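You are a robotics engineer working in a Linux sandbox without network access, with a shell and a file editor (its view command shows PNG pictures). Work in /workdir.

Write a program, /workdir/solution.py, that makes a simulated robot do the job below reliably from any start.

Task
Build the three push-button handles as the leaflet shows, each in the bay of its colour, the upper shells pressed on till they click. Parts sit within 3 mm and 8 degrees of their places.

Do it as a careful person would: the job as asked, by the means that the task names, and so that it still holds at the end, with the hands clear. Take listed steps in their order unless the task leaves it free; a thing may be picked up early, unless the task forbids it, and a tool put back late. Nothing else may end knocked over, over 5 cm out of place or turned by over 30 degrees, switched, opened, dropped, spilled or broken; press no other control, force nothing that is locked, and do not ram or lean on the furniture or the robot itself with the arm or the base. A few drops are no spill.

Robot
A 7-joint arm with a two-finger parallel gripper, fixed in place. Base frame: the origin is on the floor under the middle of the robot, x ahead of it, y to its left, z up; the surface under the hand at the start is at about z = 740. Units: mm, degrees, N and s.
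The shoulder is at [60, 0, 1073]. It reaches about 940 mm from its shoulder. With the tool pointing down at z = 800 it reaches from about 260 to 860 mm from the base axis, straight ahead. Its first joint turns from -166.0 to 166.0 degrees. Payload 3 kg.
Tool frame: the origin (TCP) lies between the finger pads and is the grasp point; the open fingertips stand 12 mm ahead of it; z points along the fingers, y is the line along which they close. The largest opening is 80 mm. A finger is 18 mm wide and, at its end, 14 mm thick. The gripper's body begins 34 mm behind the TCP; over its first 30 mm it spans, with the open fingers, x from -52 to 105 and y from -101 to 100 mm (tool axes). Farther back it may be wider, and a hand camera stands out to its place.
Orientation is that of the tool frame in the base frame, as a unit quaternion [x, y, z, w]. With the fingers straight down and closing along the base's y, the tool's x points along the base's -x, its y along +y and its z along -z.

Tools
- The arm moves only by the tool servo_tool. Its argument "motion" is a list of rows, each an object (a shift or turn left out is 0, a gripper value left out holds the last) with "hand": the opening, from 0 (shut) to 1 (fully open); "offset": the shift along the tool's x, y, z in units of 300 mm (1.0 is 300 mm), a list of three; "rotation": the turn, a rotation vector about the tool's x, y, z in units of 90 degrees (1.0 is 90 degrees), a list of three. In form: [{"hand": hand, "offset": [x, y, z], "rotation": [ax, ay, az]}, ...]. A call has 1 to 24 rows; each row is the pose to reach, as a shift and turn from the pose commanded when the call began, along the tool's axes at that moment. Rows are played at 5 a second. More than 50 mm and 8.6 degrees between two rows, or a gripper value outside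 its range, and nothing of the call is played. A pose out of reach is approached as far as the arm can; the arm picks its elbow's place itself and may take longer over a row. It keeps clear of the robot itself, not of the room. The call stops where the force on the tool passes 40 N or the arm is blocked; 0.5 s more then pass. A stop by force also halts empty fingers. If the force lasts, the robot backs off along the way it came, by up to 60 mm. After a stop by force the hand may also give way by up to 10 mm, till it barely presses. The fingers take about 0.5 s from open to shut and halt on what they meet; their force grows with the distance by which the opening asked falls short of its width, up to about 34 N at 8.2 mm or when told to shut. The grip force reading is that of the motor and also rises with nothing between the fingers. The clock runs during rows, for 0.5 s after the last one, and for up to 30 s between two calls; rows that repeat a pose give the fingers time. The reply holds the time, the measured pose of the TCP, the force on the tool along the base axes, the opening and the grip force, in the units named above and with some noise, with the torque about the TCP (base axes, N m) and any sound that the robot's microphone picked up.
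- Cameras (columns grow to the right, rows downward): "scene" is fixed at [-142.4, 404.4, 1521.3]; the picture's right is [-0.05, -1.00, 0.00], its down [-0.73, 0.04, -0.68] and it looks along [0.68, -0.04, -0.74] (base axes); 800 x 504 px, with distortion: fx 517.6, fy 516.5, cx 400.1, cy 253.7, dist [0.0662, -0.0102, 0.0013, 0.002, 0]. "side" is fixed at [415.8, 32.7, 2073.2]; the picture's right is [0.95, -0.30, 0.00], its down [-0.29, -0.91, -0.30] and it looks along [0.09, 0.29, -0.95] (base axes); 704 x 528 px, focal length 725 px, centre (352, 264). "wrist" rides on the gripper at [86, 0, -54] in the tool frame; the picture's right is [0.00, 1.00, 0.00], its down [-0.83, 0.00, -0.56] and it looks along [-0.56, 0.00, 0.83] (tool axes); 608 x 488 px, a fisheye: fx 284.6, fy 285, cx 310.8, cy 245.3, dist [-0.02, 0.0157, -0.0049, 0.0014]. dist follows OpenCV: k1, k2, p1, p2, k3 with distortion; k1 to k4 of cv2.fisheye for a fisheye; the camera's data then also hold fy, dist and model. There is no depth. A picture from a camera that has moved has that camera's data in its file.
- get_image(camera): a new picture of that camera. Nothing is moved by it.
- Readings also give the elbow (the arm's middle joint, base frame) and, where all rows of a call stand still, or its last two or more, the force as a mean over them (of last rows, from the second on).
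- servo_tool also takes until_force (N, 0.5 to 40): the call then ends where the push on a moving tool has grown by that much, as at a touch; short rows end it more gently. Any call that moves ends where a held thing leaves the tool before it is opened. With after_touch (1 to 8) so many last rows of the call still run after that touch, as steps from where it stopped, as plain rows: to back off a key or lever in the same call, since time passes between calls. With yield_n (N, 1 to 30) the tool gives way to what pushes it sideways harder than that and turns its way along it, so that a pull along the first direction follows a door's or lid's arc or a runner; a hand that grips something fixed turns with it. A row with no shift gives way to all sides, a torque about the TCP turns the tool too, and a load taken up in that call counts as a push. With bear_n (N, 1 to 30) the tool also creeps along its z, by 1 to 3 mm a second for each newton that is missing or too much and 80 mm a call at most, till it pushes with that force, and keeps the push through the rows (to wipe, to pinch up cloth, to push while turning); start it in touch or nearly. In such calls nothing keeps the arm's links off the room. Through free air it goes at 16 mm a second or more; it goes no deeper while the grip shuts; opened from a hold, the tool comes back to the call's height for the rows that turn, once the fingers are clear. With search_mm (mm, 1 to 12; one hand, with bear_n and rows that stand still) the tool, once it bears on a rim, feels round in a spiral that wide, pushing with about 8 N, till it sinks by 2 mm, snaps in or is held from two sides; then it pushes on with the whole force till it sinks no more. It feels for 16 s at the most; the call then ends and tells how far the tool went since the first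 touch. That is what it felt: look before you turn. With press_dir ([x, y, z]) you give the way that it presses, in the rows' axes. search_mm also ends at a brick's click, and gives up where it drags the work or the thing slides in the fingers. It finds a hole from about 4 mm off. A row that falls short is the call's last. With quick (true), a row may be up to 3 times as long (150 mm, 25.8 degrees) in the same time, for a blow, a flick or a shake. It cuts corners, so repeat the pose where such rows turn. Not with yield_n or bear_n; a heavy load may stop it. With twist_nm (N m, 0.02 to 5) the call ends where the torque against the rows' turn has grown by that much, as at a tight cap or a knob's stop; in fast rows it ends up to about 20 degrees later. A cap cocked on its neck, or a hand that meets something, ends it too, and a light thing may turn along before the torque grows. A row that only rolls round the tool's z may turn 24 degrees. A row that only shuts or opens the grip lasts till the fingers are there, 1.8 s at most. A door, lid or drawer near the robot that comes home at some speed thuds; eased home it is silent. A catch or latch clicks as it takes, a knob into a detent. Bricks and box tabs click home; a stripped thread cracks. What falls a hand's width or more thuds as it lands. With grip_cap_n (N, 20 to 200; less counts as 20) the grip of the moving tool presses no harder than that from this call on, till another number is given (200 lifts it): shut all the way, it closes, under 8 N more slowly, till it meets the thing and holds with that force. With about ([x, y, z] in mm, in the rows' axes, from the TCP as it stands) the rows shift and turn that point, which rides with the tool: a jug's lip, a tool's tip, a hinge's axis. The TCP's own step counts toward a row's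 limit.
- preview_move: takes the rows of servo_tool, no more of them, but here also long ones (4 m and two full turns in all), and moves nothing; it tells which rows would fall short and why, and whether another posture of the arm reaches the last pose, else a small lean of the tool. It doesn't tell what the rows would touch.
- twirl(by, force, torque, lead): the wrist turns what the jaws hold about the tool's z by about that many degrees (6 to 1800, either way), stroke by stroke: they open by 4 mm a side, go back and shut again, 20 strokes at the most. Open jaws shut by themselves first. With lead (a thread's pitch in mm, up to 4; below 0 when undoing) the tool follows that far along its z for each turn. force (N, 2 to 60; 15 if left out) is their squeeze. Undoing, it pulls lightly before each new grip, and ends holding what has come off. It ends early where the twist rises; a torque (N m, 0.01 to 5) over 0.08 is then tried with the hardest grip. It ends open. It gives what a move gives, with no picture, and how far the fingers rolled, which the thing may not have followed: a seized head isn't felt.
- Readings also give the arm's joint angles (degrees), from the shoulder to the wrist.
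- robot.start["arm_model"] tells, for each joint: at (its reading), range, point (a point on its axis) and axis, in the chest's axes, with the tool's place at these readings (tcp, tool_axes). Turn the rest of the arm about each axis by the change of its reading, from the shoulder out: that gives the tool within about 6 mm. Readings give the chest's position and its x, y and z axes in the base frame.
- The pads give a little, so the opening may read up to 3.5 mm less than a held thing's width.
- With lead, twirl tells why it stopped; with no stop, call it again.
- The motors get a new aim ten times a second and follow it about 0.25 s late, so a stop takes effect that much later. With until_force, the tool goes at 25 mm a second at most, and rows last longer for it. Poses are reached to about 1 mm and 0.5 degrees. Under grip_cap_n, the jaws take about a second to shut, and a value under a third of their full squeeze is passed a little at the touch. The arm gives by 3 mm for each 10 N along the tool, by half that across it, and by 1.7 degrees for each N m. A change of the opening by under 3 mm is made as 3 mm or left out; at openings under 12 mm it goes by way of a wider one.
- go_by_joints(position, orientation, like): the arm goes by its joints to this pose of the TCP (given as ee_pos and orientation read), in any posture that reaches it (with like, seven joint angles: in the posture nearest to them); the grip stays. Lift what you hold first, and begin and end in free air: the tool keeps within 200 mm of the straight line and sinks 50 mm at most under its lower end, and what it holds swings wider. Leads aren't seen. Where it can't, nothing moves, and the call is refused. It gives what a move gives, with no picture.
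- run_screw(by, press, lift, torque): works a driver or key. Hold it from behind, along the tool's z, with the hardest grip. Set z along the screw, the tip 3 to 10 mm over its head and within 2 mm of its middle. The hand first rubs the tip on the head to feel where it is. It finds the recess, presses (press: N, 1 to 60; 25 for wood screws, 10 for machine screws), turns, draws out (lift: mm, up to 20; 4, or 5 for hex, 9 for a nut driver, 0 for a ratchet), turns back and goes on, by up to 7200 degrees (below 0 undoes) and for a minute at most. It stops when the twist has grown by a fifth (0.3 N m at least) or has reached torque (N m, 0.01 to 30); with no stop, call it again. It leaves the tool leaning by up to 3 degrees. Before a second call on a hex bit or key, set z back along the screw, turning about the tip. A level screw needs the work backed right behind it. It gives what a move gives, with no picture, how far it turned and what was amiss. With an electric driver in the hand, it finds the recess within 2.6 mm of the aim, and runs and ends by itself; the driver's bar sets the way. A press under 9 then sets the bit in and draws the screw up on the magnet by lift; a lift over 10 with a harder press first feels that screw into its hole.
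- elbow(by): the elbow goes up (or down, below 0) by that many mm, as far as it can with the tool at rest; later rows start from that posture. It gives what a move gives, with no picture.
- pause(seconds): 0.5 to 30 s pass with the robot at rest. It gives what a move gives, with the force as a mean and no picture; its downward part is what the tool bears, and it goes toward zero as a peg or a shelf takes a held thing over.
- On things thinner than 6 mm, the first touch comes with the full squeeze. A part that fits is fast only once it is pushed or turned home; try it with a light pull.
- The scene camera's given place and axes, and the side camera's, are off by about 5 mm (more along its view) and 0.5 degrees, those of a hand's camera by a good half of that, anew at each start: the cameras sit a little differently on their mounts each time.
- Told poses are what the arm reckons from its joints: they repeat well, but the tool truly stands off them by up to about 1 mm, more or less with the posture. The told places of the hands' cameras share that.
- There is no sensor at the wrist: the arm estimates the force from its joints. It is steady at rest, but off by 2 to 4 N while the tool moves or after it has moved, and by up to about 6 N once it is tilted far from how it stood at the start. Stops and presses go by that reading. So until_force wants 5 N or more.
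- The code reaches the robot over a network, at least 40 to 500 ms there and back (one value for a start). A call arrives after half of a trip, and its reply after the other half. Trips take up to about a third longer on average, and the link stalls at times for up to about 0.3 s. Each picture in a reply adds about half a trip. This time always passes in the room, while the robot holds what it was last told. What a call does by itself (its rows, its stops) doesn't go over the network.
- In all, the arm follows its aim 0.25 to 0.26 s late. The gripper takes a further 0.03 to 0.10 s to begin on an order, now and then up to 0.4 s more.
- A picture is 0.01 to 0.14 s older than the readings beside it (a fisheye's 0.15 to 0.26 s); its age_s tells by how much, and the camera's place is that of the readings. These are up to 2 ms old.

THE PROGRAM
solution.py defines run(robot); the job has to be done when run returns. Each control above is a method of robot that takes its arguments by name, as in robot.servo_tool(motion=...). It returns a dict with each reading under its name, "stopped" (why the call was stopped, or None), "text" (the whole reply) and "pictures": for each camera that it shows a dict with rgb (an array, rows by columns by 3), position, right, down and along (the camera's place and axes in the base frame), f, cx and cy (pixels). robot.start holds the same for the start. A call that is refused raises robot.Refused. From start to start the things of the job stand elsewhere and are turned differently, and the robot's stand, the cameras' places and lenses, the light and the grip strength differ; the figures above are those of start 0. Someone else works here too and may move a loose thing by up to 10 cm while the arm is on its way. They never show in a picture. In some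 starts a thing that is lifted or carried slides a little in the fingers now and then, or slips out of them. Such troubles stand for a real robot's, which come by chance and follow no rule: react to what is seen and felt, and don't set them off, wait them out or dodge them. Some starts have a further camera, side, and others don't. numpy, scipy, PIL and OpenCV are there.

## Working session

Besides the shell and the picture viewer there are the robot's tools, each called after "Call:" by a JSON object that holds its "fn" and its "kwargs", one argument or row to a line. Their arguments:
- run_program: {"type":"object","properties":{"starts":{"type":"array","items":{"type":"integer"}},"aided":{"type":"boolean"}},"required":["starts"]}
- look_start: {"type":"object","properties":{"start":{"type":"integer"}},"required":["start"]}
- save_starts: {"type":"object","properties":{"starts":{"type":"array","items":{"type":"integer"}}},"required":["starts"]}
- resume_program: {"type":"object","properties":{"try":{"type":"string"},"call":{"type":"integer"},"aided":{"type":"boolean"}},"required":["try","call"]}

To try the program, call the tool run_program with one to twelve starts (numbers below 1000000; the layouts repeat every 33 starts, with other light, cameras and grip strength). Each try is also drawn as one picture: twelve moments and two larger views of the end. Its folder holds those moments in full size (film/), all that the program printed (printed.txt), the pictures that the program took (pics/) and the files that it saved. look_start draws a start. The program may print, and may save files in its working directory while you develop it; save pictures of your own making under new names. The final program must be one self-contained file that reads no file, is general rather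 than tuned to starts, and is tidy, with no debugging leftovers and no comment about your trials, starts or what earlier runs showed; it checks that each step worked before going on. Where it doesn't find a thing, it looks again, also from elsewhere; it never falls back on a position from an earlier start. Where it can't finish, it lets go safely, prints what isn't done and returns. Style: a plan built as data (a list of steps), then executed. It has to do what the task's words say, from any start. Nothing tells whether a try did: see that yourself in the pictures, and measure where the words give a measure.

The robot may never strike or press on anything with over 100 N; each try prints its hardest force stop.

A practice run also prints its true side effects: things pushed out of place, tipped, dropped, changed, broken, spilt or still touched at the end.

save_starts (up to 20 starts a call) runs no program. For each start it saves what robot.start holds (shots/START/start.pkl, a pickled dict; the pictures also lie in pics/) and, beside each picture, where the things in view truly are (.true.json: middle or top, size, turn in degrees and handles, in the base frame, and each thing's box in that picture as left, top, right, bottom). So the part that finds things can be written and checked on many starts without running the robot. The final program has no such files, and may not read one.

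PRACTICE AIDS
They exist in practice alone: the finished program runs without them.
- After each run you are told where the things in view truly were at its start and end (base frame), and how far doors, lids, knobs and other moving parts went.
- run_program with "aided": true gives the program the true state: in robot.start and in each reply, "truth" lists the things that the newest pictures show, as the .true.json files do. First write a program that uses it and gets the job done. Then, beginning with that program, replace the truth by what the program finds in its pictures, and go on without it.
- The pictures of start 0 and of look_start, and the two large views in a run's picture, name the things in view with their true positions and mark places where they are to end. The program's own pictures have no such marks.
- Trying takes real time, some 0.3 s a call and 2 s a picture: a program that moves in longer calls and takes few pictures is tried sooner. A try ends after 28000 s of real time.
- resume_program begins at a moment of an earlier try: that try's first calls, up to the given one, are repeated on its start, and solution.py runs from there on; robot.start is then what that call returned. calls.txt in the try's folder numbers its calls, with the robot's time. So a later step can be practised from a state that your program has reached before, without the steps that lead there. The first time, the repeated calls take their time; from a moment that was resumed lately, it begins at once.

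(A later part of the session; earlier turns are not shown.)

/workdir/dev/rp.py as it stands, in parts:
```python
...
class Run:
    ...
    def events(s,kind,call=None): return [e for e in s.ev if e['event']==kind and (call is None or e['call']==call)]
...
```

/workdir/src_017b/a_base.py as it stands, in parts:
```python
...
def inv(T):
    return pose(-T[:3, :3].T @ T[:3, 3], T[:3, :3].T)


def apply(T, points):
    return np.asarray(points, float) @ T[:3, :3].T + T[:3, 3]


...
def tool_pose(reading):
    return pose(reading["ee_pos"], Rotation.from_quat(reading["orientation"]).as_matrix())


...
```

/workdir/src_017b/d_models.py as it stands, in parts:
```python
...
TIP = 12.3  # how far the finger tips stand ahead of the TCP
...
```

```bash
cd /workdir; cut -c1-210 runs/018_start19/trace.txt | sed -n 1,125p
```

```text
[0] ===== find the jig t=0
[21] find_jig [ 640.24 -124.75  748.65] yaw -0.3 tilt 0.0 (5.3s)
[21] ===== find the parts t=36
[75] identify CLEAR red lower mid [679.7 -14.6 751. ] r 3813 e 0.75/0.79 p 0.92 b 0  yaw 179.6 tilt 25.0 views [69, 57, 48, 54] (2.3s)
[75] identify CLEAR red upper mid [627.5 173.  758.1] r 2449 e 0.73/0.65 p 0.99 b 0  yaw 122.2 tilt 0.0 views [54, 51, 48, 24] (1.5s)
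[75] identify CLEAR yellow upper mid [725.9  96.4 758.2] r 2595 e 0.82/0.61 p 0.97 b 0  yaw 140.9 tilt 0.0 views [57, 54, 69, 48] (2.7s)
[75] identify CLEAR yellow lower mid [ 534.8 -196.3  747.7] r 3458 e 0.78/0.68 p 0.75 b 0  yaw 31.0 tilt 0.0 views [45, 42, 30, 33] (1.7s)
[75] identify CLEAR teal upper mid [433.4 -32.8 749.4] r 2158 e 0.77/0.44 p 0.90 b 0  yaw 132.4 tilt 0.0 views [27, 30, 24, 33] (2.7s)
[75] identify CLEAR teal lower mid [625.1  68.1 756.6] r 2701 e 0.71/0.84 p 0.61 b 0  yaw 168.4 tilt 0.0 views [48, 51, 45, 57] (1.4s)
[75] identify CLEAR None catch mid [ 732.5 -171.8  750.3] r 985 e 0.72/0.68 p 0.87 b -44  yaw -165.6 tilt 0.0 views [75, 69, 63, 60] (2.3s)
[75] identify CLEAR None catch mid [ 669.5 -239.9  750.1] r 854 e 0.70/0.56 p 0.84 b 137  yaw 94.9 tilt 0.0 views [75, 63, 42, 69] (2.4s)
[75] identify CLEAR None socket mid [559.1 -48.3 747.6] r 537 e 0.57/0.44 p 0.45 b 0  yaw -60.0 tilt 5.9 views [48, 45, 27, 30] (2.1s)
[75] identify CLEAR None socket mid [ 492.6 -275.6  747.5] r 724 e 0.60/0.54 p 0.57 b 0  yaw -177.8 tilt 5.9 views [42, 33, 39, 45] (2.3s)
[75] identify CLEAR None button mid [ 713.1 -111.6  750.4] r 302 e 0.53/0.51 p 0.50 b 0  yaw -27.6 tilt 0.0 views [72, 69, 75, 57] (3.7s)
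[75] identify CLEAR None button mid [ 550.  -473.2  750.2] r 281 e 0.61/0.46 p 0.56 b 0  yaw 117.2 tilt 0.0 views [39, 36, 42, 33] (1.8s)
[75] identify CLEAR None button mid [ 739.6 -269.   759.2] r 264 e 0.57/0.41 p 0.59 b 0  yaw 79.9 tilt 0.0 views [75, 63, 66, 42] (3.0s)
[75] identify CLEAR None catch mid [ 653.3 -190.3  758.2] r 313 e 0.66/0.64 p -0.06 b 56  yaw -118.1 tilt 0.0 views [75, 72, 63, 45] (2.6s)
[75] identify CLEAR None socket mid [ 629.9 -119.6  756. ] r 354 e 0.49/0.42 p 0.07 b 0  yaw -129.5 tilt 5.9 views [72, 69, 75, 45] (5.2s)
[75] search known 15 missing [] (46.3s)
[75] ===== feel the height of the jig t=110
[81]     servo_tool stop: stopped in row 11: touch [] z 11.5 F [-0.1, -0.7, 1.1] gap 0.0
[82] feel_height -0.84 (0.4s)
[82] ===== clear the jig t=152
[82] choose_grasp catch direct False firm True w 16 open 26 lean 0 roll 0 yaw -118 tip [ 0.  -0.  12.5] (0.4s)
[89] identify CLEAR None catch mid [ 652.9 -190.7  758. ] r 177 e 0.64/0.61 p -0.00 b 45  yaw -117.9 tilt 0.0 views [85, 89] (0.4s)
[89] choose_grasp catch direct False firm True w 16 open 26 lean 0 roll -0 yaw -118 tip [ 0.  -0.  12.5] (0.5s)
[94] take gap 15.6 (0.1s)
[97]     servo_tool stop: stopped in row 7: touch [] z 17.2 F [0.9, -1.7, 0.4] gap 15.6
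[98] let_go catch at [-171.51 -242.21   -7.97] yaw -119.9 tilt 0.2 F [0.7, -1.5, 0.5] (0.0s)
[99] choose_grasp socket direct False firm True w 12 open 22 lean 6 roll -0 yaw -130 tip [1. 0. 3.] (0.4s)
[106] identify CLEAR None socket mid [ 629.8 -119.4  753.1] r 200 e 0.59/0.63 p 0.08 b 0  yaw -129.4 tilt 2.6 views [102, 106] (1.0s)
[106] choose_grasp socket direct False firm True w 12 open 22 lean 13 roll -0 yaw -129 tip [ 4.69 -0.    3.94] (0.5s)
[111] take gap 11.0 (0.1s)
[114]     servo_tool stop: stopped in row 7: touch [] z 14.8 F [0.5, -0.1, 1.9] gap 11.0
[115] let_go socket at [-124.44   14.6    -0.55] yaw -119.6 tilt 5.1 F [0.5, -0.1, 1.6] (0.0s)
[116] choose_grasp lower direct False firm False w 34 open 44 lean 1 roll -1 yaw 180 tip [-18.     0.     8.25] (0.2s)
[123] identify CLEAR red lower mid [680.  -14.2 750.5] r 3075 e 0.71/0.62 p 0.94 b 0  yaw 179.5 tilt 25.3 views [119, 123] (0.8s)
[123] choose_grasp lower direct False firm False w 34 open 44 lean 1 roll -1 yaw 179 tip [-18.     0.     8.25] (0.2s)
[128]     servo_tool stop: stopped in row 4: the held thing left the tool [] z 51.4 F [1.3, -0.9, 0.9] gap 0.0
[128] let_go lower at [ 42.72 112.98  30.92] yaw 180.0 tilt 1.5 F [1.3, -0.9, 0.9] (0.0s)
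[142] identify CLEAR red lower mid [687.8 -13.6 749.5] r 3572 e 0.78/0.64 p 0.95 b 0  yaw 178.8 tilt 24.2 views [139, 142, 136, 133] (1.1s)
[142] search known 15 missing [] (1.5s)
[142] lose lower at [701.4 -11.6 750. ] (2.2s)
[142] STUCK the part slipped out of the fingers
[142] ===== clear the jig t=247
[142] choose_grasp lower direct False firm False w 34 open 44 lean 0 roll -0 yaw 179 tip [-18.     0.     8.25] (0.2s)
[149] identify CLEAR red lower mid [687.8 -13.5 750.4] r 3087 e 0.72/0.62 p 0.94 b 0  yaw 178.7 tilt 24.9 views [145, 149] (0.8s)
[149] choose_grasp lower direct False firm False w 34 open 44 lean 1 roll -1 yaw 179 tip [-18.     0.     8.25] (0.2s)
[155] STUCK the fingers did not close on the part as planned
[210] identify CLEAR red upper mid [622.4 195.3 757.3] r 1855 e 0.65/0.47 p 0.95 b 0  yaw 126.7 tilt 0.0 views [186, 183, 189, 159] (3.6s)
[210] identify POOR red lower mid [784.1 225.7 766.5] r 174 e 0.20/0.03 p 0.85 b 0  yaw 175.5 tilt 27.9 views [189, 192, 183] (3.4s)
[210] identify POOR red lower mid [761.5 -75.8 768.5] r -556 e 0.13/0.17 p -0.36 b 0  yaw -175.3 tilt 32.7 views [204, 210, 192, 195] (1.0s)
[210] identify POOR red lower mid [ 751.9 -359.7  765.2] r -754 e 0.13/0.06 p -0.25 b 0  yaw -10.5 tilt 33.2 views [201, 198, 195, 174] (1.4s)
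[220] identify POOR red lower mid [779.2 236.7 757. ] r -297 e 0.05/0.06 p -0.99 b 0  yaw -180.0 tilt 90.0 views [215, 220] (0.7s)
[230] identify POOR red lower mid [ 742.4 -365.   765.9] r -1359 e 0.11/0.09 p -0.45 b 0  yaw 100.9 tilt 90.0 views [225, 230] (0.6s)
[236] identify POOR red lower mid [769.9 -70.5 757.3] r -1255 e 0.06/0.06 p -1.00 b 0  yaw 161.1 tilt 90.0 views [233, 236] (0.6s)
[236] identify CLEAR yellow upper mid [724.8 119.5 757.6] r 1772 e 0.75/0.46 p 0.79 b 0  yaw 144.2 tilt 0.0 views [189, 192, 204, 159] (2.1s)
[236] identify CLEAR yellow lower mid [ 534.8 -196.4  746.5] r 2180 e 0.68/0.14 p 0.44 b 0  yaw 31.0 tilt 0.0 views [180, 177, 165, 168] (2.3s)
[236] identify CLEAR teal upper mid [433.5 -32.9 748.4] r 1596 e 0.71/0.44 p 0.72 b 0  yaw 132.3 tilt 0.0 views [162, 165, 159, 168] (1.3s)
[236] identify CLEAR teal lower mid [624.6  87.8 755.5] r 1516 e 0.60/0.64 p 0.25 b 0  yaw 171.4 tilt 0.0 views [192, 189, 183, 186] (3.5s)
[236] identify CLEAR None catch mid [ 732.7 -171.9  749.4] r 942 e 0.70/0.72 p 0.84 b -47  yaw -165.6 tilt 0.0 views [210, 204, 198, 195] (1.6s)
[236] identify CLEAR None catch mid [ 669.4 -239.9  749.3] r 657 e 0.62/0.56 p 0.65 b 151  yaw 94.7 tilt 0.0 views [210, 198, 177, 204] (1.5s)
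[236] identify CLEAR None socket mid [559.  -48.3 746.4] r 247 e 0.50/0.08 p 0.16 b 0  yaw -59.9 tilt 5.9 views [183, 180, 162, 165] (1.8s)
[236] identify CLEAR None socket mid [ 516.2 -109.4  746.5] r 716 e 0.56/0.59 p 0.59 b 0  yaw -120.3 tilt 5.9 views [180, 183, 165, 177] (2.2s)
[236] identify CLEAR None button mid [ 713.2 -111.7  749.3] r 284 e 0.52/0.50 p 0.49 b 0  yaw -13.3 tilt 0.0 views [207, 204, 210, 192] (2.1s)
[236] identify CLEAR None socket mid [ 492.4 -275.8  746.6] r 717 e 0.59/0.54 p 0.57 b 0  yaw -178.0 tilt 5.9 views [177, 168, 174, 180] (1.3s)
[236] identify CLEAR None catch mid [ 468.8 -363.2  749.4] r 538 e 0.57/0.62 p 0.56 b 328  yaw -120.3 tilt 0.0 views [177, 171, 168, 165] (1.1s)
[236] identify CLEAR None button mid [ 549.7 -473.1  749.5] r 276 e 0.63/0.47 p 0.52 b 0  yaw 177.0 tilt 0.0 views [174, 171, 177, 168] (1.4s)
[236] identify CLEAR None button mid [ 739.3 -269.2  758.6] r 249 e 0.55/0.41 p 0.57 b 0  yaw 169.0 tilt 0.0 views [210, 198, 201, 177] (2.7s)
[236] search known 14 missing [('red', 'lower')] (46.7s)
[236] ===== clear the jig t=407
[236] choose_grasp catch direct False firm True w 16 open 26 lean 0 roll -0 yaw -85 tip [-6.   0.   4.5] (0.4s)
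[243] identify CLEAR None catch mid [ 669.3 -240.   749.9] r 349 e 0.61/0.45 p 0.51 b 280  yaw 94.5 tilt 1.3 views [239, 243] (0.4s)
[243] choose_grasp catch direct False firm True w 16 open 26 lean 1 roll -1 yaw -85 tip [-6.   0.   4.5] (0.6s)
[245]     servo_tool stop: stopped in row 3: touch [] z 26.7 F [0.8, -0.6, 1.5] gap 26.4
[246] STUCK the fingers met something beside the part
[247] ===== clear the jig t=452
[247] choose_grasp catch direct False firm True w 16 open 26 lean 1 roll -1 yaw -85 tip [-0.   0.  11.5] (0.6s)
[254] identify CLEAR None catch mid [ 670.7 -239.9  749.7] r 431 e 0.63/0.48 p 0.61 b 259  yaw 93.0 tilt 0.0 views [250, 254] (0.4s)
[254] choose_grasp catch direct False firm True w 16 open 26 lean 0 roll -0 yaw -87 tip [-0.   0.  11.5] (0.6s)
[257]     servo_tool stop: stopped in row 4: touch [] z 25.8 F [0.8, -1.1, 1.9] gap 26.4
[258] STUCK the fingers met something beside the part
[313] identify POOR red lower mid [619.7 197.5 756.2] r 1412 e 0.21/0.14 p 0.82 b 0  yaw 126.1 tilt 0.0 views [289, 286, 292, 262] (6.0s)
[313] identify POOR red upper mid [753.  216.1 774. ] r 80 e 0.23/0.19 p 0.35 b 0  yaw -116.6 tilt 35.2 views [292, 295, 286, 262] (2.5s)
[313] identify POOR red lower mid [455.8 214.  768.4] r 277 e 0.17/0.01 p 0.81 b 0  yaw -66.3 tilt 41.8 views [262, 265] (2.2s)
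[313] identify POOR red lower mid [ 750.9 -382.   765.3] r -740 e 0.12/0.22 p -0.24 b 0  yaw -29.2 tilt 32.7 views [304, 301, 298, 280] (2.8s)
[319] identify CLEAR red upper mid [622.  195.9 757.6] r 1930 e 0.51/0.25 p 0.85 b 0  yaw 126.8 tilt 0.0 views [316, 319] (3.4s)
[325] identify POOR red lower mid [466.8 218.5 759.7] r -318 e 0.26/0.46 p -0.21 b 0  yaw 119.4 tilt 84.8 views [322, 325] (1.2s)
[331] identify POOR red lower mid [763.1 218.5 756.7] r -560 e 0.15/0.13 p -0.52 b 0  yaw -89.6 tilt 90.0 views [328, 331] (1.5s)
[341] identify POOR red lower mid [ 760.5 -387.6  765.6] r -1003 e 0.09/0.10 p -0.31 b 0  yaw -130.3 tilt 90.0 views [338, 341] (2.2s)
[341] identify CLEAR yellow upper mid [725.1 119.6 757.5] r 2317 e 0.80/0.70 p 0.91 b 0  yaw 144.2 tilt 0.0 views [292, 295, 307, 286] (2.9s)
[341] identify CLEAR yellow lower mid [ 535.  -196.2  746.6] r 2564 e 0.73/0.34 p 0.53 b 0  yaw 30.9 tilt 0.0 views [283, 280, 268, 271] (1.3s)
[341] identify CLEAR teal upper mid [433.3 -32.8 748.5] r 1906 e 0.74/0.44 p 0.82 b 0  yaw 132.3 tilt 0.0 views [265, 268, 262, 271] (2.4s)
[341] identify CLEAR teal lower mid [625.   87.1 755.8] r 1611 e 0.58/0.56 p 0.37 b 0  yaw 171.2 tilt 0.0 views [292, 286, 289, 283] (4.6s)
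[341] identify CLEAR None socket mid [559.2 -48.4 746.6] r 383 e 0.53/0.25 p 0.31 b 0  yaw -60.1 tilt 5.9 views [286, 283, 265, 268] (3.2s)
[341] identify CLEAR None catch mid [ 672.7 -239.9  749.6] r 504 e 0.59/0.59 p 0.47 b -62  yaw 92.4 tilt 0.0 views [313, 301, 280, 307] (1.7s)
[341] identify CLEAR None socket mid [ 492.5 -275.7  746.7] r 716 e 0.59/0.54 p 0.57 b 0  yaw -177.8 tilt 5.9 views [280, 271, 277, 283] (2.1s)
[341] identify CLEAR None catch mid [ 468.7 -362.2  750.1] r 503 e 0.55/0.62 p 0.52 b 340  yaw -120.5 tilt 0.0 views [280, 274, 271, 268] (4.6s)
[341] identify CLEAR None catch mid [ 732.6 -172.   749.5] r 602 e 0.61/0.70 p 0.47 b -37  yaw -165.7 tilt 0.0 views [313, 307, 301, 298] (2.1s)
[341] identify CLEAR None button mid [ 549.9 -473.1  749.3] r 286 e 0.64/0.45 p 0.52 b 0  yaw 121.7 tilt 0.0 views [277, 274, 280, 271] (1.8s)
[341] identify fair None socket mid [ 516.4 -109.4  746.6] r 436 e 0.48/0.58 p 0.35 b 0  yaw -120.5 tilt 5.9 views [283, 286, 268, 280] (3.2s)
[341] identify fair None button mid [ 713.1 -111.6  749.5] r 87 e 0.43/0.50 p 0.19 b 0  yaw 75.8 tilt 0.0 views [310, 307, 313, 295] (2.6s)
[341] identify fair None socket mid [ 516.4 -109.4  746.6] r 436 e 0.48/0.57 p 0.35 b 0  yaw -120.5 tilt 5.9 views [283, 286, 268, 280] (1.8s)
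[341] identify CLEAR None button mid [ 739.6 -269.1  758.4] r 219 e 0.55/0.24 p 0.50 b 0  yaw 78.5 tilt 0.0 views [313, 301, 304, 280] (2.6s)
[341] identify POOR None button mid [599.4 219.7 759. ] r -60 e 0.18/0.03 p -0.98 b 0  yaw 109.7 tilt 81.7 views [289, 286, 265, 262] (1.7s)
[341] identify POOR None button mid [641.2 162.5 758.3] r -376 e 0.17/0.15 p -0.88 b 0  yaw -74.1 tilt 107.0 views [292, 289, 295, 286] (1.6s)
[341] identify POOR None button mid [622.  161.7 757.1] r -297 e 0.18/0.16 p -0.89 b 0  yaw 60.7 tilt 47.0 views [289, 286, 262, 265] (1.5s)
[341] identify POOR None catch mid [441.6 233.2 756.5] r 4 e 0.34/0.00 p -0.68 b 0  yaw 139.4 tilt 26.6 views [262, 265] (1.0s)
[341] identify POOR None button mid [ 818.8 -364.2  748.6] r -218 e 0.19/0.18 p -0.99 b 0  yaw 14.6 tilt 141.1 views [304, 301, 298] (1.2s)
[341] identify POOR None button mid [ 823.2 -371.   747.9] r -198 e 0.20/0.17 p -0.98 b 0  yaw -11.8 tilt 47.0 views [304, 301, 298] (0.9s)
[341] identify POOR None socket mid [741.1 231.  765.4] r 0 e 0.00/0.00 p 0.00 b 0  yaw 6.5 tilt 42.1 views [292, 295, 286, 262] (1.5s)
[341] identify POOR None button mid [ 771.3 -359.9  749.6] r -222 e 0.17/0.07 p -0.88 b 0  yaw 26.6 tilt 107.0 views [304, 301, 298] (1.3s)
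[347] identify CLEAR None socket mid [ 516.2 -110.6  745.9] r 576 e 0.58/0.45 p 0.78 b 0  yaw -120.5 tilt 5.9 views [344, 347] (1.0s)
[353] identify CLEAR None button mid [ 713.4 -112.3  749.8] r 226 e 0.67/0.62 p 0.19 b 0  yaw 0.5 tilt 0.0 views [350, 353] (0.8s)
[353] search known 13 missing [('red', 'lower'), ('red', 'upper')] (91.6s)
[353] ===== clear the jig t=654
[353] choose_grasp catch direct False firm True w 16 open 26 lean 0 roll 0 yaw 92 tip [-3.   0.   4.5] (0.4s)
[360] identify CLEAR None catch mid [ 673.  -240.6  750.2] r 409 e 0.61/0.36 p 0.58 b 68  yaw 92.6 tilt 0.0 views [356, 360] (0.4s)
[360] choose_grasp catch direct False firm True w 16 open 26 lean 0 roll 0 yaw 93 tip [-3.   0.   4.5] (0.6s)
[363]     servo_tool stop: stopped in row 3: touch [] z 23.4 F [2.6, -2.4, 1.6] gap 26.4
[364] STUCK the fingers met something beside the part
[365] ===== clear the jig t=672
[365] choose_grasp catch direct False firm True w 16 open 26 lean 0 roll 0 yaw 93 tip [ 0.  -0.  12.5] (0.7s)
[372] identify CLEAR None catch mid [ 671.2 -240.5  750. ] r 581 e 0.72/0.65 p 0.84 b 65  yaw 91.8 tilt 0.0 views [368, 372] (0.4s)
[372] choose_grasp catch direct False firm True w 16 open 26 lean 0 roll 0 yaw 92 tip [ 3.  -0.  11.5] (0.6s)
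```

View /workdir/runs/018_start19/film.png

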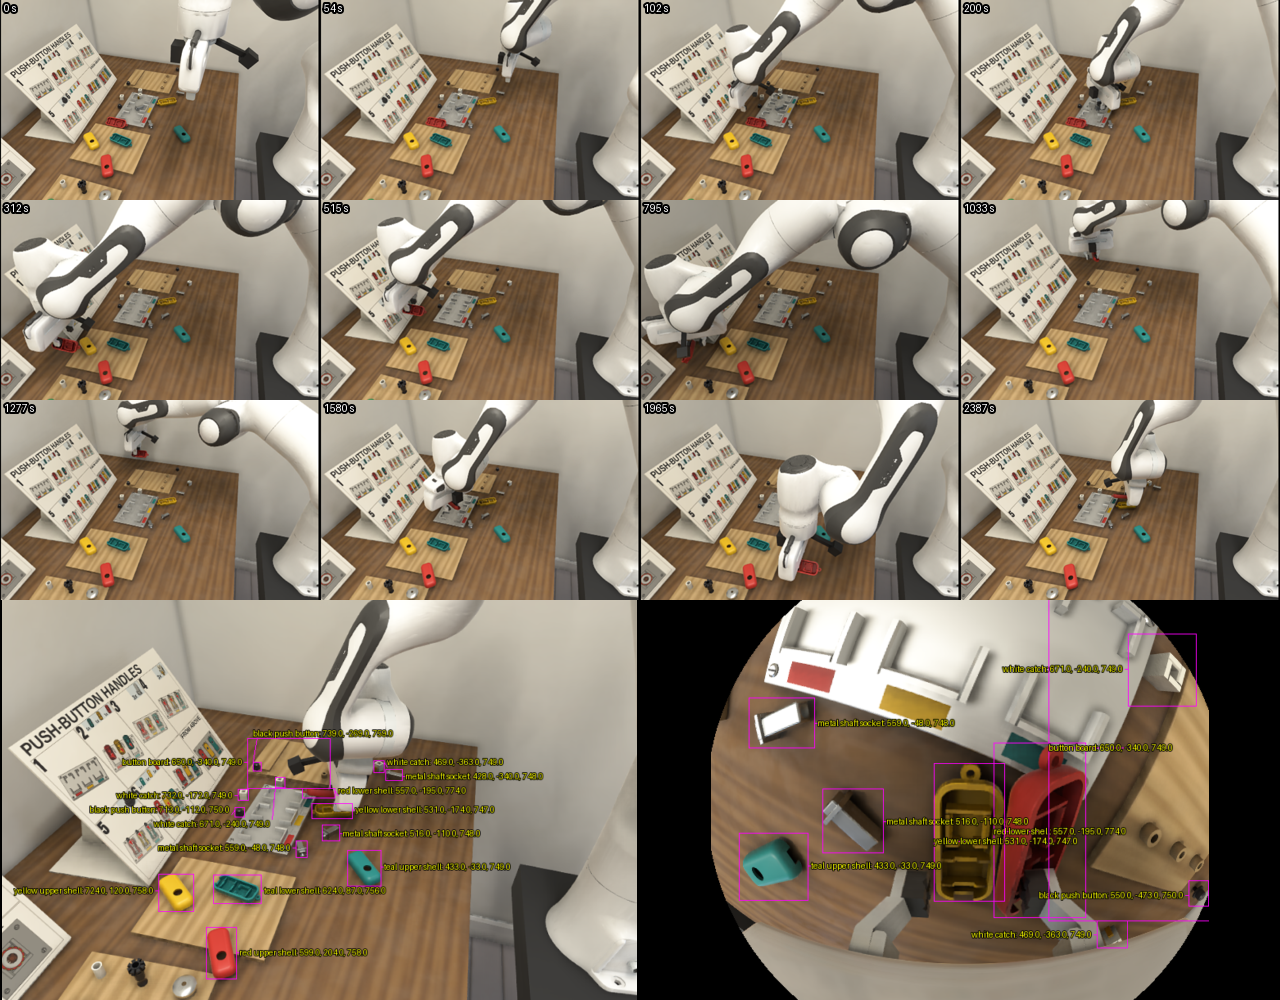

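```bash
cd /workdir; export OMP_NUM_THREADS=1 OPENBLAS_NUM_THREADS=1; cat > dev/t51.py <<'EOF'
from rp import *
import re
# every closing of the fingers on a part: slant of the closing axis in the part's frame, and what came of it
for d in sorted(sum((glob.glob(f'/workdir/runs/{n}_start*') for n in sys.argv[1:]),[])):
    r=Run(d.split('/')[-1]); lines=open(d+'/trace.txt').read().split('\n')
    G=r.events('grasp')
    for i,l in enumerate(r.log):
        if l and l[0]=='servo_tool' and len(l[1]['motion'])==4 and l[1]['motion'][-1]=={'hand':0.0}:
            e=[g for g in G if g['call']<i][-1]; name,col,T=e['part']; tool=tool_pose(r.log[i-1][2]); h=inv(T)@tool
            gl=[x for x in lines if x.startswith('[%d] choose_grasp'%e['call'])][-1]
            if 'firm True' in gl and '-a' not in sys.argv: continue
            nxt=[x for x in lines if re.match(r'\[(\d+)\]',x) and i<=int(re.match(r'\[(\d+)\]',x).group(1))<=i+5 and ('STUCK' in x or 'left the tool' in x)]
            print(d[-12:],i,name,'tilt %.0f'%np.degrees(np.arccos(T[2,2])),'y',h[:3,1],'tip',apply(h,(0,0,TIP)).round(0),'w',l[1]['motion'][0]['hand']*80-3,'gap',l[2]['finger_gap'],r.log[i+1][2]['finger_gap'],[x[:60] for x in nxt])
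EOF
cd dev; python3 t51.py 016 017 018
```

```text
Traceback (most recent call last):
  File "/workdir/dev/t51.py", line 5, in <module>
    r=Run(d.split('/')[-1]); lines=open(d+'/trace.txt').read().split('\n')
  File "/workdir/dev/rp.py", line 5, in __init__
    s.start,log,s.ev=pickle.load(open(s.dir+'/trace.pkl','rb')); s.log=[None]+[l for l in log if not isinstance(l[2],str)]
                                 ~~~~^^^^^^^^^^^^^^^^^^^^^^^^^
FileNotFoundError: [Errno 2] No such file or directory: '/workdir/runs/016_start1/trace.pkl'
```

```bash
cd /workdir; grep -v "identify\|=====" runs/018_start21/trace.txt | cut -c1-170 | sed -n 1,60p; grep -B3 -A3 "40 N\|passed\|blocked" runs/018_start28/trace.txt | cut -c1-200; grep -B6 STUCK runs/018_start23/trace.txt | cut -c1-200
```

```text
[21] find_jig [640.12 -74.83 748.24] yaw -0.2 tilt 0.0 (4.3s)
[87] search known 15 missing [] (88.1s)
[93]     servo_tool stop: stopped in row 9: touch [] z 12.2 F [0.0, -0.4, 1.1] gap 0.0
[94] feel_height 0.28 (0.4s)
[94] choose_grasp upper direct False firm True w 34 open 44 lean 0 roll -0 yaw 127 tip [-6.    0.   -0.25] (0.3s)
[101] choose_grasp upper direct False firm True w 34 open 44 lean 0 roll -0 yaw 127 tip [-0.    0.   -0.25] (0.3s)
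[106]     servo_tool stop: stopped in row 3: the held thing left the tool [] z 51.0 F [-1.1, -0.4, 1.1] gap 0.0
[106] let_go upper at [-51.7   98.56  38.12] yaw 126.9 tilt 0.3 F [-1.1, -0.4, 1.1] (0.0s)
[120] search known 15 missing [] (1.5s)
[120] lose upper at [588.7  24.1 750. ] (2.2s)
[120] STUCK the part slipped out of the fingers
[120] choose_grasp upper direct False firm True w 34 open 44 lean 0 roll 0 yaw 127 tip [-0.    0.   -0.25] (0.3s)
[127] choose_grasp upper direct False firm True w 34 open 44 lean 3 roll 1 yaw 127 tip [-0.    0.   -0.25] (0.4s)
[132]     servo_tool stop: stopped in row 4: the held thing left the tool [] z 51.5 F [0.8, -0.3, -0.1] gap 0.0
[132] let_go upper at [-51.93  99.6   39.12] yaw 127.0 tilt 2.8 F [0.8, -0.3, -0.1] (0.0s)
[146] search known 15 missing [] (1.5s)
[146] lose upper at [588.8  24.4 750. ] (2.2s)
[146] STUCK the part slipped out of the fingers
[236] search known 15 missing [] (77.0s)
[236] choose_grasp upper direct False firm True w 34 open 44 lean 7 roll -3 yaw -53 tip [ 0.    0.   -1.25] (0.6s)
[243] choose_grasp upper direct False firm True w 34 open 44 lean 9 roll -6 yaw -53 tip [ 0.    0.   -1.25] (0.7s)
[248]     servo_tool stop: stopped in row 4: the held thing left the tool [] z 54.6 F [-0.5, 0.1, 0.3] gap 0.0
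[248] let_go upper at [-51.51  99.4   43.59] yaw 127.4 tilt 9.3 F [-0.5, 0.1, 0.3] (0.0s)
[262] search known 15 missing [] (1.4s)
[262] lose upper at [588.7  23.3 750. ] (2.1s)
[262] STUCK the part slipped out of the fingers
[262] choose_grasp upper direct False firm True w 34 open 44 lean 23 roll 23 yaw 179 tip [-0.    0.    0.75] (0.2s)
[269] choose_grasp upper direct False firm True w 34 open 44 lean 23 roll 23 yaw 180 tip [-0.    0.   -0.25] (0.2s)
[274] take gap 33.1 (0.1s)
[278] let_go upper at [-200.17 -285.22   -5.61] yaw -179.9 tilt 0.3 F [-0.1, 0.4, 0.2] (0.0s)
[279] choose_grasp socket direct False firm True w 12 open 22 lean 4 roll -0 yaw 100 tip [ 1.57  0.   -3.48] (0.3s)
[286] choose_grasp socket direct False firm True w 12 open 22 lean 4 roll -0 yaw 100 tip [0.7  0.   1.45] (0.2s)
[291] take gap 10.7 (0.1s)
[294]     servo_tool stop: stopped in row 7: touch [] z 16.2 F [0.8, -1.6, 2.5] gap 10.7
[295] let_go socket at [-139.93  -90.3     2.33] yaw -89.7 tilt 5.0 F [0.8, -1.6, 1.9] (0.0s)
[296] choose_grasp button direct False firm True w 14 open 24 lean 0 roll -0 yaw 86 tip [ 0.   0.  12.5] (1.0s)
[303] choose_grasp button direct False firm True w 14 open 24 lean 0 roll -0 yaw 92 tip [ 0.   0.  12.5] (1.2s)
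[308] take gap 12.8 (0.1s)
[311]     servo_tool stop: stopped in row 7: touch [] z 16.0 F [1.1, 0.0, 2.5] gap 12.8
[312] let_go button at [-155.49 -210.22   -8.54] yaw -89.7 tilt 0.2 F [1.2, 0.1, 1.3] (0.0s)
[313] choose_grasp lower direct True firm True w 34 open 44 lean 9 roll 6 yaw 40 tip [0.   0.   4.25] (0.6s)
[320] choose_grasp lower direct True firm True w 34 open 44 lean 9 roll 6 yaw 40 tip [0.   0.   4.25] (0.6s)
[325] take gap 33.1 (0.1s)
[327]     go_by_joints stop: the held thing left the tool [] z 70.1 F [-0.1, -1.7, -0.4] gap 0.0
[327] let_go lower at [-97.9  122.71  53.96] yaw -177.6 tilt 7.0 F [-0.1, -1.7, -0.4] (0.0s)
[341] search known 15 missing [] (2.7s)
[341] lose lower at [540.8  49.4 750. ] (3.5s)
[341] STUCK the part slipped out of the fingers
[341] choose_grasp lower direct True firm True w 34 open 44 lean 0 roll 0 yaw -155 tip [-0.    0.    4.25] (0.5s)
[348] choose_grasp lower direct True firm True w 34 open 44 lean 0 roll 0 yaw -155 tip [-0.    0.    4.25] (0.7s)
[353] take gap 33.1 (0.1s)
[358] see_hold lower True moved [ 0.26 -0.2  -0.38] rot [ 0.09 -0.27  0.13] agree 0.52 gap 33.1 (0.2s)
[358] register [ 0.13 -0.03 -0.42] yaw -0.05 (0.1s)
[361] sink lower True off [-0.44  0.08  0.05] calls 2 (0.0s)
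[362] let_go lower at [-0.37 61.92 -2.36] yaw -0.0 tilt 0.4 F [0.3, -0.8, 1.3] (0.0s)
[368] measure lower red off [ 0.01  0.96 -0.01] yaw -0.0 tilt 4.1 agree [0.49] (0.3s)
[368] choose_grasp lower direct True firm True w 34 open 44 lean 0 roll -0 yaw 0 tip [-0.    0.    4.25] (0.7s)
[375] choose_grasp lower direct True firm True w 34 open 44 lean 0 roll 0 yaw -0 tip [-0.    0.    4.25] (0.7s)
[380] take gap 33.1 (0.1s)
[385] see_hold lower True moved [ 0.19 -0.2  -0.76] rot [-0.29 -0.32  0.09] agree 0.50 gap 33.1 (0.2s)
[417] choose_grasp button direct True firm True w 14 open 24 lean 0 roll 0 yaw 106 tip [ 0.   0.  12.5] (2.3s)
[426] identify CLEAR None button mid [ 540.3 -412.   750. ] r 406 e 0.72/0.52 p 0.60 b 0  yaw -149.7 tilt 0.0 views [420, 426] (0.4s)
[426] choose_grasp button direct True firm True w 14 open 24 lean 0 roll -0 yaw 105 tip [ 0.   0.  12.5] (2.3s)
[430]     servo_tool stop: stopped in row 4: the force on the tool passed its limit at 40 N (the  [] z 18.3 F [0.8, 1.6, 2.6] gap 12.6
[431] take gap 12.6 (0.1s)
[434] see_hold button True moved [-0.96  0.25 -0.31] rot [-0.13  1.63  0.01] agree 0.44 gap 12.6 (0.1s)
[434] register [ 0.46  0.13 -0.03] yaw 0.03 (0.2s)
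[132] let_go lower at [ 0.35 61.79 -0.31] yaw 0.0 tilt 0.3 F [-0.7, 0.7, 0.0] (0.0s)
[138] measure lower red off [ 0.18 -0.15 -0.46] yaw 0.0 tilt 0.2 agree [0.7] (0.2s)
[138] ===== fit the lower in the yellow bay t=228
[138] choose_grasp lower direct False firm False w 34 open 53 lean 13 roll 13 yaw 9 tip [0.   0.   7.25] (0.5s)
[145] identify CLEAR yellow lower mid [529.8 241.3 750.8] r 3103 e 0.80/0.75 p 0.89 b 0  yaw 174.4 tilt 24.1 views [141, 145] (0.9s)
[145] choose_grasp lower direct False firm False w 34 open 53 lean 12 roll 12 yaw 9 tip [0.   0.   7.25] (0.6s)
[151] STUCK the fingers did not close on the part as planned
```

```bash
cd /workdir; export OMP_NUM_THREADS=1 OPENBLAS_NUM_THREADS=1; grep "identify.*yellow upper" runs/018_start21/trace.txt | cut -c1-190; cd dev; sed -i "s#    r=Run(d.split#    if not glob.glob(d+'/trace.pkl'): continue\n    r=Run(d.split#" t51.py; python3 t51.py 016 017 018; cat t39.py; cat truth.py | head -40
```

```text
[75] identify CLEAR yellow upper mid [589.4  25.1 756.4] r 1572 e 0.70/0.62 p 0.68 b 0  yaw 126.6 tilt 0.0 views [48, 45, 51, 27] (1.5s)
[101] identify CLEAR yellow upper mid [589.4  24.8 756.6] r 1873 e 0.62/0.56 p 0.76 b 0  yaw 126.7 tilt 0.0 views [97, 101] (1.6s)
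[120] identify CLEAR yellow upper mid [589.1  25.3 757. ] r 2237 e 0.67/0.67 p 0.79 b 0  yaw 127.1 tilt 0.0 views [111, 114, 120, 117] (1.2s)
[127] identify CLEAR yellow upper mid [589.2  24.8 757.6] r 1780 e 0.74/0.66 p 0.76 b 0  yaw 127.1 tilt 2.9 views [123, 127] (0.7s)
[146] identify CLEAR yellow upper mid [589.3  25.1 761.2] r 2237 e 0.74/0.69 p 0.82 b 0  yaw 127.2 tilt 7.8 views [140, 137, 146, 143] (1.2s)
[200] identify CLEAR yellow upper mid [589.3  25.  761.3] r 1388 e 0.73/0.52 p 0.66 b 0  yaw 127.3 tilt 7.4 views [173, 170, 176, 167] (0.8s)
[243] identify CLEAR yellow upper mid [589.2  24.8 762.2] r 1669 e 0.74/0.58 p 0.71 b 0  yaw 127.3 tilt 9.3 views [239, 243] (0.7s)
[262] identify CLEAR yellow upper mid [564.9   3.8 761.3] r 1362 e 0.69/0.70 p 0.76 b 0  yaw 179.1 tilt 23.1 views [253, 256] (1.0s)
[269] identify CLEAR yellow upper mid [564.7   4.1 762.6] r 1752 e 0.82/0.79 p 0.70 b 0  yaw 179.5 tilt 22.9 views [265, 269] (0.5s)
[770] identify CLEAR yellow upper mid [ 439.3 -359.1  748.9] r 2608 e 0.70/0.66 p 1.01 b 0  yaw 179.1 tilt 0.0 views [766, 770] (0.6s)
/016_start10 543 upper tilt 0 y [ 0.64 -0.77  0.  ] tip [4. 3. 7.] w 34.0 gap 33.5 33.5 []
/016_start25 671 upper tilt 0 y [-0.79  0.62  0.  ] tip [-4. -3.  8.] w 34.0 gap 36.7 0.0 ['[672]     servo_tool stop: stopped in row 4: the held thing ']
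s/016_start5 133 upper tilt 18 y [-0.47  0.87  0.17] tip [18.  1.  1.] w 34.0 gap 36.6 35.9 []
s/016_start5 641 upper tilt 21 y [0.   0.98 0.21] tip [-0.  1. -1.] w 34.0 gap 33.1 33.1 []
s/016_start9 160 lower tilt 30 y [-0.26  0.88 -0.39] tip [ 6. -2.  7.] w 34.0 gap 11.1 56.0 ['[162] STUCK the fingers did not close on the part as planned']
/017_start11 183 lower tilt 0 y [-0.    0.98  0.21] tip [-12.   1.  10.] w 34.0 gap 33.3 33.3 []
/017_start11 229 lower tilt 0 y [-0.79  0.61  0.  ] tip [1. 1. 7.] w 34.0 gap 69.9 69.9 []
/017_start11 1378 upper tilt 21 y [-0.29  0.94 -0.19] tip [ 6. -1.  4.] w 34.0 gap 33.3 33.3 []
/017_start14 124 socket tilt 6 y [ 0.    0.98 -0.21] tip [ 7. -1.  1.] w 12.0 gap 11.1 11.1 []
/017_start14 569 upper tilt 0 y [ 0.47  0.88 -0.  ] tip [11.  1.  0.] w 34.0 gap 33.2 33.2 []
s/017_start2 181 lower tilt 12 y [0.76 0.63 0.12] tip [1. 0. 7.] w 34.0 gap 69.4 69.4 []
s/017_start2 507 socket tilt 7 y [0.98 0.07 0.19] tip [ 1. -0. -0.] w 36.0 gap 35.4 35.4 []
/017_start26 344 socket tilt 42 y [-0.07  0.98  0.2 ] tip [4. 1. 1.] w 12.0 gap 10.8 12.0 ['[346]     servo_tool stop: stopped in row 1: the held thing ']
s/017_start3 167 lower tilt 0 y [ 0.64 -0.76  0.  ] tip [ 5. -1.  7.] w 34.0 gap 33.0 33.0 []
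s/017_start3 292 socket tilt 6 y [ 0.8  -0.58  0.14] tip [2. 5. 3.] w 36.0 gap 16.9 16.9 []
s/017_start4 585 upper tilt 0 y [ 0.79 -0.62  0.  ] tip [-1. -0. -0.] w 34.0 gap 70.0 70.0 []
s/017_start6 584 upper tilt 0 y [ 0.79 -0.61 -0.  ] tip [-0.  2.  3.] w 34.0 gap 69.7 69.7 []
s/017_start8 539 upper tilt 21 y [ 0.   -0.98  0.21] tip [-0. -0. -1.] w 34.0 gap 33.1 33.1 []
s/017_start8 617 upper tilt 22 y [-0.07  0.98 -0.19] tip [ 6. -1.  4.] w 34.0 gap 33.1 33.1 []
/018_start15 360 catch tilt 90 y [-0.   -0.97 -0.26] tip [-1.  1.  7.] w 16.0 gap 15.5 15.5 []
/018_start17 494 upper tilt 21 y [ 0.26  0.95 -0.2 ] tip [-6. -1.  3.] w 34.0 gap 33.1 33.1 []
/018_start18 174 lower tilt 27 y [ 0.   -0.98  0.21] tip [ 6. -1.  7.] w 34.0 gap 33.1 33.1 []
/018_start18 526 upper tilt 5 y [0.47 0.88 0.04] tip [-1.  1.  3.] w 34.0 gap 33.1 33.1 []
/018_start19 127 lower tilt 25 y [ 0.   -0.91  0.41] tip [-18.  -3.   8.] w 34.0 gap 33.0 0.0 ['[128]     servo_tool stop: stopped in row 4: the held thing ']
/018_start19 153 lower tilt 25 y [ 0.01 -0.91  0.41] tip [-18.  -2.   9.] w 34.0 gap 10.3 44.0 ['[155] STUCK the fingers did not close on the part as planned']
/018_start20 542 upper tilt 0 y [-0.65  0.76 -0.  ] tip [-5.  0.  0.] w 34.0 gap 33.3 33.3 []
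/018_start21 408 lower tilt 29 y [ 0.07 -0.91 -0.41] tip [19.  2.  8.] w 34.0 gap 32.8 32.8 []
/018_start23 149 lower tilt 24 y [-0.25  0.95 -0.2 ] tip [-1. -1.  8.] w 34.0 gap 1.8 53.0 ['[151] STUCK the fingers did not close on the part as planned']
/018_start23 564 upper tilt 8 y [-0.36 -0.92  0.18] tip [-13.  -2.   3.] w 34.0 gap 33.5 33.5 []
/018_start27 118 lower tilt 0 y [ 0.26 -0.96  0.  ] tip [12. -0.  3.] w 34.0 gap 33.2 33.2 []
/018_start27 522 upper tilt 19 y [-0.   -0.98  0.21] tip [-18.  -1.   1.] w 34.0 gap 33.2 33.2 []
# redo identify events: run call[:index]...
from rp import *
r=Run(sys.argv[1]); ims=[]
for c in sys.argv[2:]:
    c,_,k=c.partition(':'); e=r.events('identify',int(c))[int(k or -1)]; sc=r.scout(e)
    if len(e['seeds']): sc.parts.remove(nearest(sc,e['kinds'][0],e['seeds'][0]))
    V=[r.view(k,e) for k in e['views']]; E=[Evidence(v,sc,sc.parts) for v in V]; t=time.time()
    o=identify([KINDS[k] for k in e['kinds']],e['colour'],E,e['point'],e['levels'],e['radius'],e['seeds'])
    print(c,o.kind.name,o.middle,'r %.0f e %.2f/%.2f'%(o.rating,o.edges,o.latest),'yaw %.0f tilt %.0f'%(heading(o.pose[:3,0]),np.degrees(np.arccos(o.pose[2,2]))),e['levels'],'%.1fs'%(time.time()-t))
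    ims+=[overlay(v,[(o.kind.shape,o.pose)],half=60 if not o.kind.is_shell else 120,k=2.6 if not o.kind.is_shell else 1.3) for v in V[-2:]]
sheet(ims,4)
import json,glob,numpy as np
NAMES=('lower shell','upper shell','shaft socket','white catch','push button')
def truth(s):
    th={}
    for f in glob.glob(f'/workdir/shots/{s%33}/pics/*.true.json')+glob.glob(f'/workdir/shots/{s%33+33}/pics/*.true.json'):
        for t in json.load(open(f))['things']:
            t.pop('box',0); th[(t['name'],tuple(t['centre']))]=t
    return list(th.values())
def parts(s): return [t for t in truth(s) if t['name'].endswith(NAMES)]
```

```bash
cd /workdir/dev; export OMP_NUM_THREADS=1 OPENBLAS_NUM_THREADS=1; python3 t51.py 014 016 017 018 -a > /tmp/all.txt; wc -l /tmp/all.txt; grep -E "(lower|upper) tilt (1[2-9]|[2-9][0-9])" /tmp/all.txt | grep -E "y \[ *-?0\.(0[0-9]| ) .* -?0\.(0[0-9]| ) *\]" | cut -c1-150; echo; grep -v "\[\]$" /tmp/all.txt | cut -c1-170; grep -h "^\[[0-9]*\] drag" ../runs/01[678]*/trace.txt
```

```text
615 /tmp/all.txt
s/017_start1 173 lower tilt 14 y [0.   1.   0.01] tip [1. 0. 6.] w 34.0 gap 33.0 33.0 []

/014_start25 1123 lower tilt 0 y [ 0.  1. -0.] tip [ 2.  0. 13.] w 34.0 gap 33.3 33.3 ['[1124] STUCK no free way for the hand']
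/014_start25 1374 socket tilt 6 y [-0. -1.  0.] tip [1. 0. 1.] w 12.0 gap 11.0 11.9 ['[1376]     go_by_joints stop: the held thing left the tool [']
s/014_start3 278 socket tilt 6 y [ 0.78 -0.61  0.14] tip [2. 4. 3.] w 36.0 gap 17.2 46.0 ['[280] STUCK the fingers did not close on the part as planned']
s/014_start7 162 lower tilt 0 y [0. 1. 0.] tip [18. -0.  7.] w 34.0 gap 33.3 23.6 ['[163]     servo_tool stop: stopped in row 3: the held thing ']
/016_start25 177 lower tilt 0 y [-0.  1.  0.] tip [ 2.  0. 13.] w 34.0 gap 33.3 33.3 ['[178] STUCK no free way for the hand']
/016_start25 671 upper tilt 0 y [-0.79  0.62  0.  ] tip [-4. -3.  8.] w 34.0 gap 36.7 0.0 ['[672]     servo_tool stop: stopped in row 4: the held thing ']
s/016_start5 150 lower tilt 0 y [0. 1. 0.] tip [-0.  0.  5.] w 34.0 gap 33.1 33.1 ['[153]     go_by_joints stop: the held thing left the tool []']
s/016_start5 292 socket tilt 6 y [-0. -1. -0.] tip [ 1. -0.  3.] w 12.0 gap 10.8 10.8 ['[294]     go_by_joints stop: the held thing left the tool []']
s/016_start9 160 lower tilt 30 y [-0.26  0.88 -0.39] tip [ 6. -2.  7.] w 34.0 gap 11.1 56.0 ['[162] STUCK the fingers did not close on the part as planned']
s/017_start1 477 button tilt 0 y [-0.71  0.7  -0.01] tip [-0.  0. 12.] w 14.0 gap 12.5 12.5 ['[479]     go_by_joints stop: the held thing left the tool []']
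/017_start14 222 socket tilt 6 y [ 0. -1. -0.] tip [1. 0. 2.] w 12.0 gap 10.8 0.0 ['[223]     servo_tool stop: stopped in row 3: the held thing ']
s/017_start2 578 catch tilt 0 y [-0.  1.  0.] tip [-0. -0. 13.] w 16.0 gap 15.1 15.1 ['[581]     go_by_joints stop: the held thing left the tool []']
/017_start26 344 socket tilt 42 y [-0.07  0.98  0.2 ] tip [4. 1. 1.] w 12.0 gap 10.8 12.0 ['[346]     servo_tool stop: stopped in row 1: the held thing ']
s/017_start3 371 catch tilt 0 y [-0. -1. -0.] tip [-0.  1. 13.] w 16.0 gap 15.1 15.1 ['[373]     go_by_joints stop: the held thing left the tool []']
/018_start19 127 lower tilt 25 y [ 0.   -0.91  0.41] tip [-18.  -3.   8.] w 34.0 gap 33.0 0.0 ['[128]     servo_tool stop: stopped in row 4: the held thing ']
/018_start19 153 lower tilt 25 y [ 0.01 -0.91  0.41] tip [-18.  -2.   9.] w 34.0 gap 10.3 44.0 ['[155] STUCK the fingers did not close on the part as planned']
/018_start21 105 upper tilt 0 y [-0. -1. -0.] tip [ 0.  0. -0.] w 34.0 gap 33.1 0.0 ['[106]     servo_tool stop: stopped in row 3: the held thing ']
/018_start21 131 upper tilt 3 y [-0. -1. -0.] tip [-0.  0. -0.] w 34.0 gap 32.8 0.0 ['[132]     servo_tool stop: stopped in row 4: the held thing ']
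/018_start21 247 upper tilt 9 y [0. 1. 0.] tip [ 0. -0. -1.] w 34.0 gap 33.1 0.0 ['[248]     servo_tool stop: stopped in row 4: the held thing ']
/018_start21 324 lower tilt 9 y [ 0.  1. -0.] tip [0. 0. 4.] w 34.0 gap 33.1 33.1 ['[327]     go_by_joints stop: the held thing left the tool []']
/018_start21 502 socket tilt 6 y [ 0.  1. -0.] tip [ 0.  0. -2.] w 12.0 gap 11.0 11.0 ['[506]     servo_tool stop: stopped in row 1: the held thing ', '[507]     servo_to
/018_start23 149 lower tilt 24 y [-0.25  0.95 -0.2 ] tip [-1. -1.  8.] w 34.0 gap 1.8 53.0 ['[151] STUCK the fingers did not close on the part as planned']
[496] drag upper lean 15 by [-28.19 -10.26   0.  ] went [ 1.53  2.94 -0.47] (1.9s)
[162] drag upper lean 0 by [-38.3  -32.14   0.  ] went [-28.32 -26.    -2.95] (1.8s)
[168] drag lower lean 15 by [  8.68 -49.24   0.  ] went [ 29.21 -36.79   0.42] (2.6s)
[715] drag upper lean 0 by [30.  0.  0.] went [27.28  0.06 -0.02] (2.1s)
[120] drag upper lean 0 by [-57.45 -48.21   0.  ] went [-54.58 -45.76  -0.28] (2.0s)
[171] drag lower lean 0 by [-46.98  17.1    0.  ] went [-44.25  11.44 -15.1 ] (3.4s)
```

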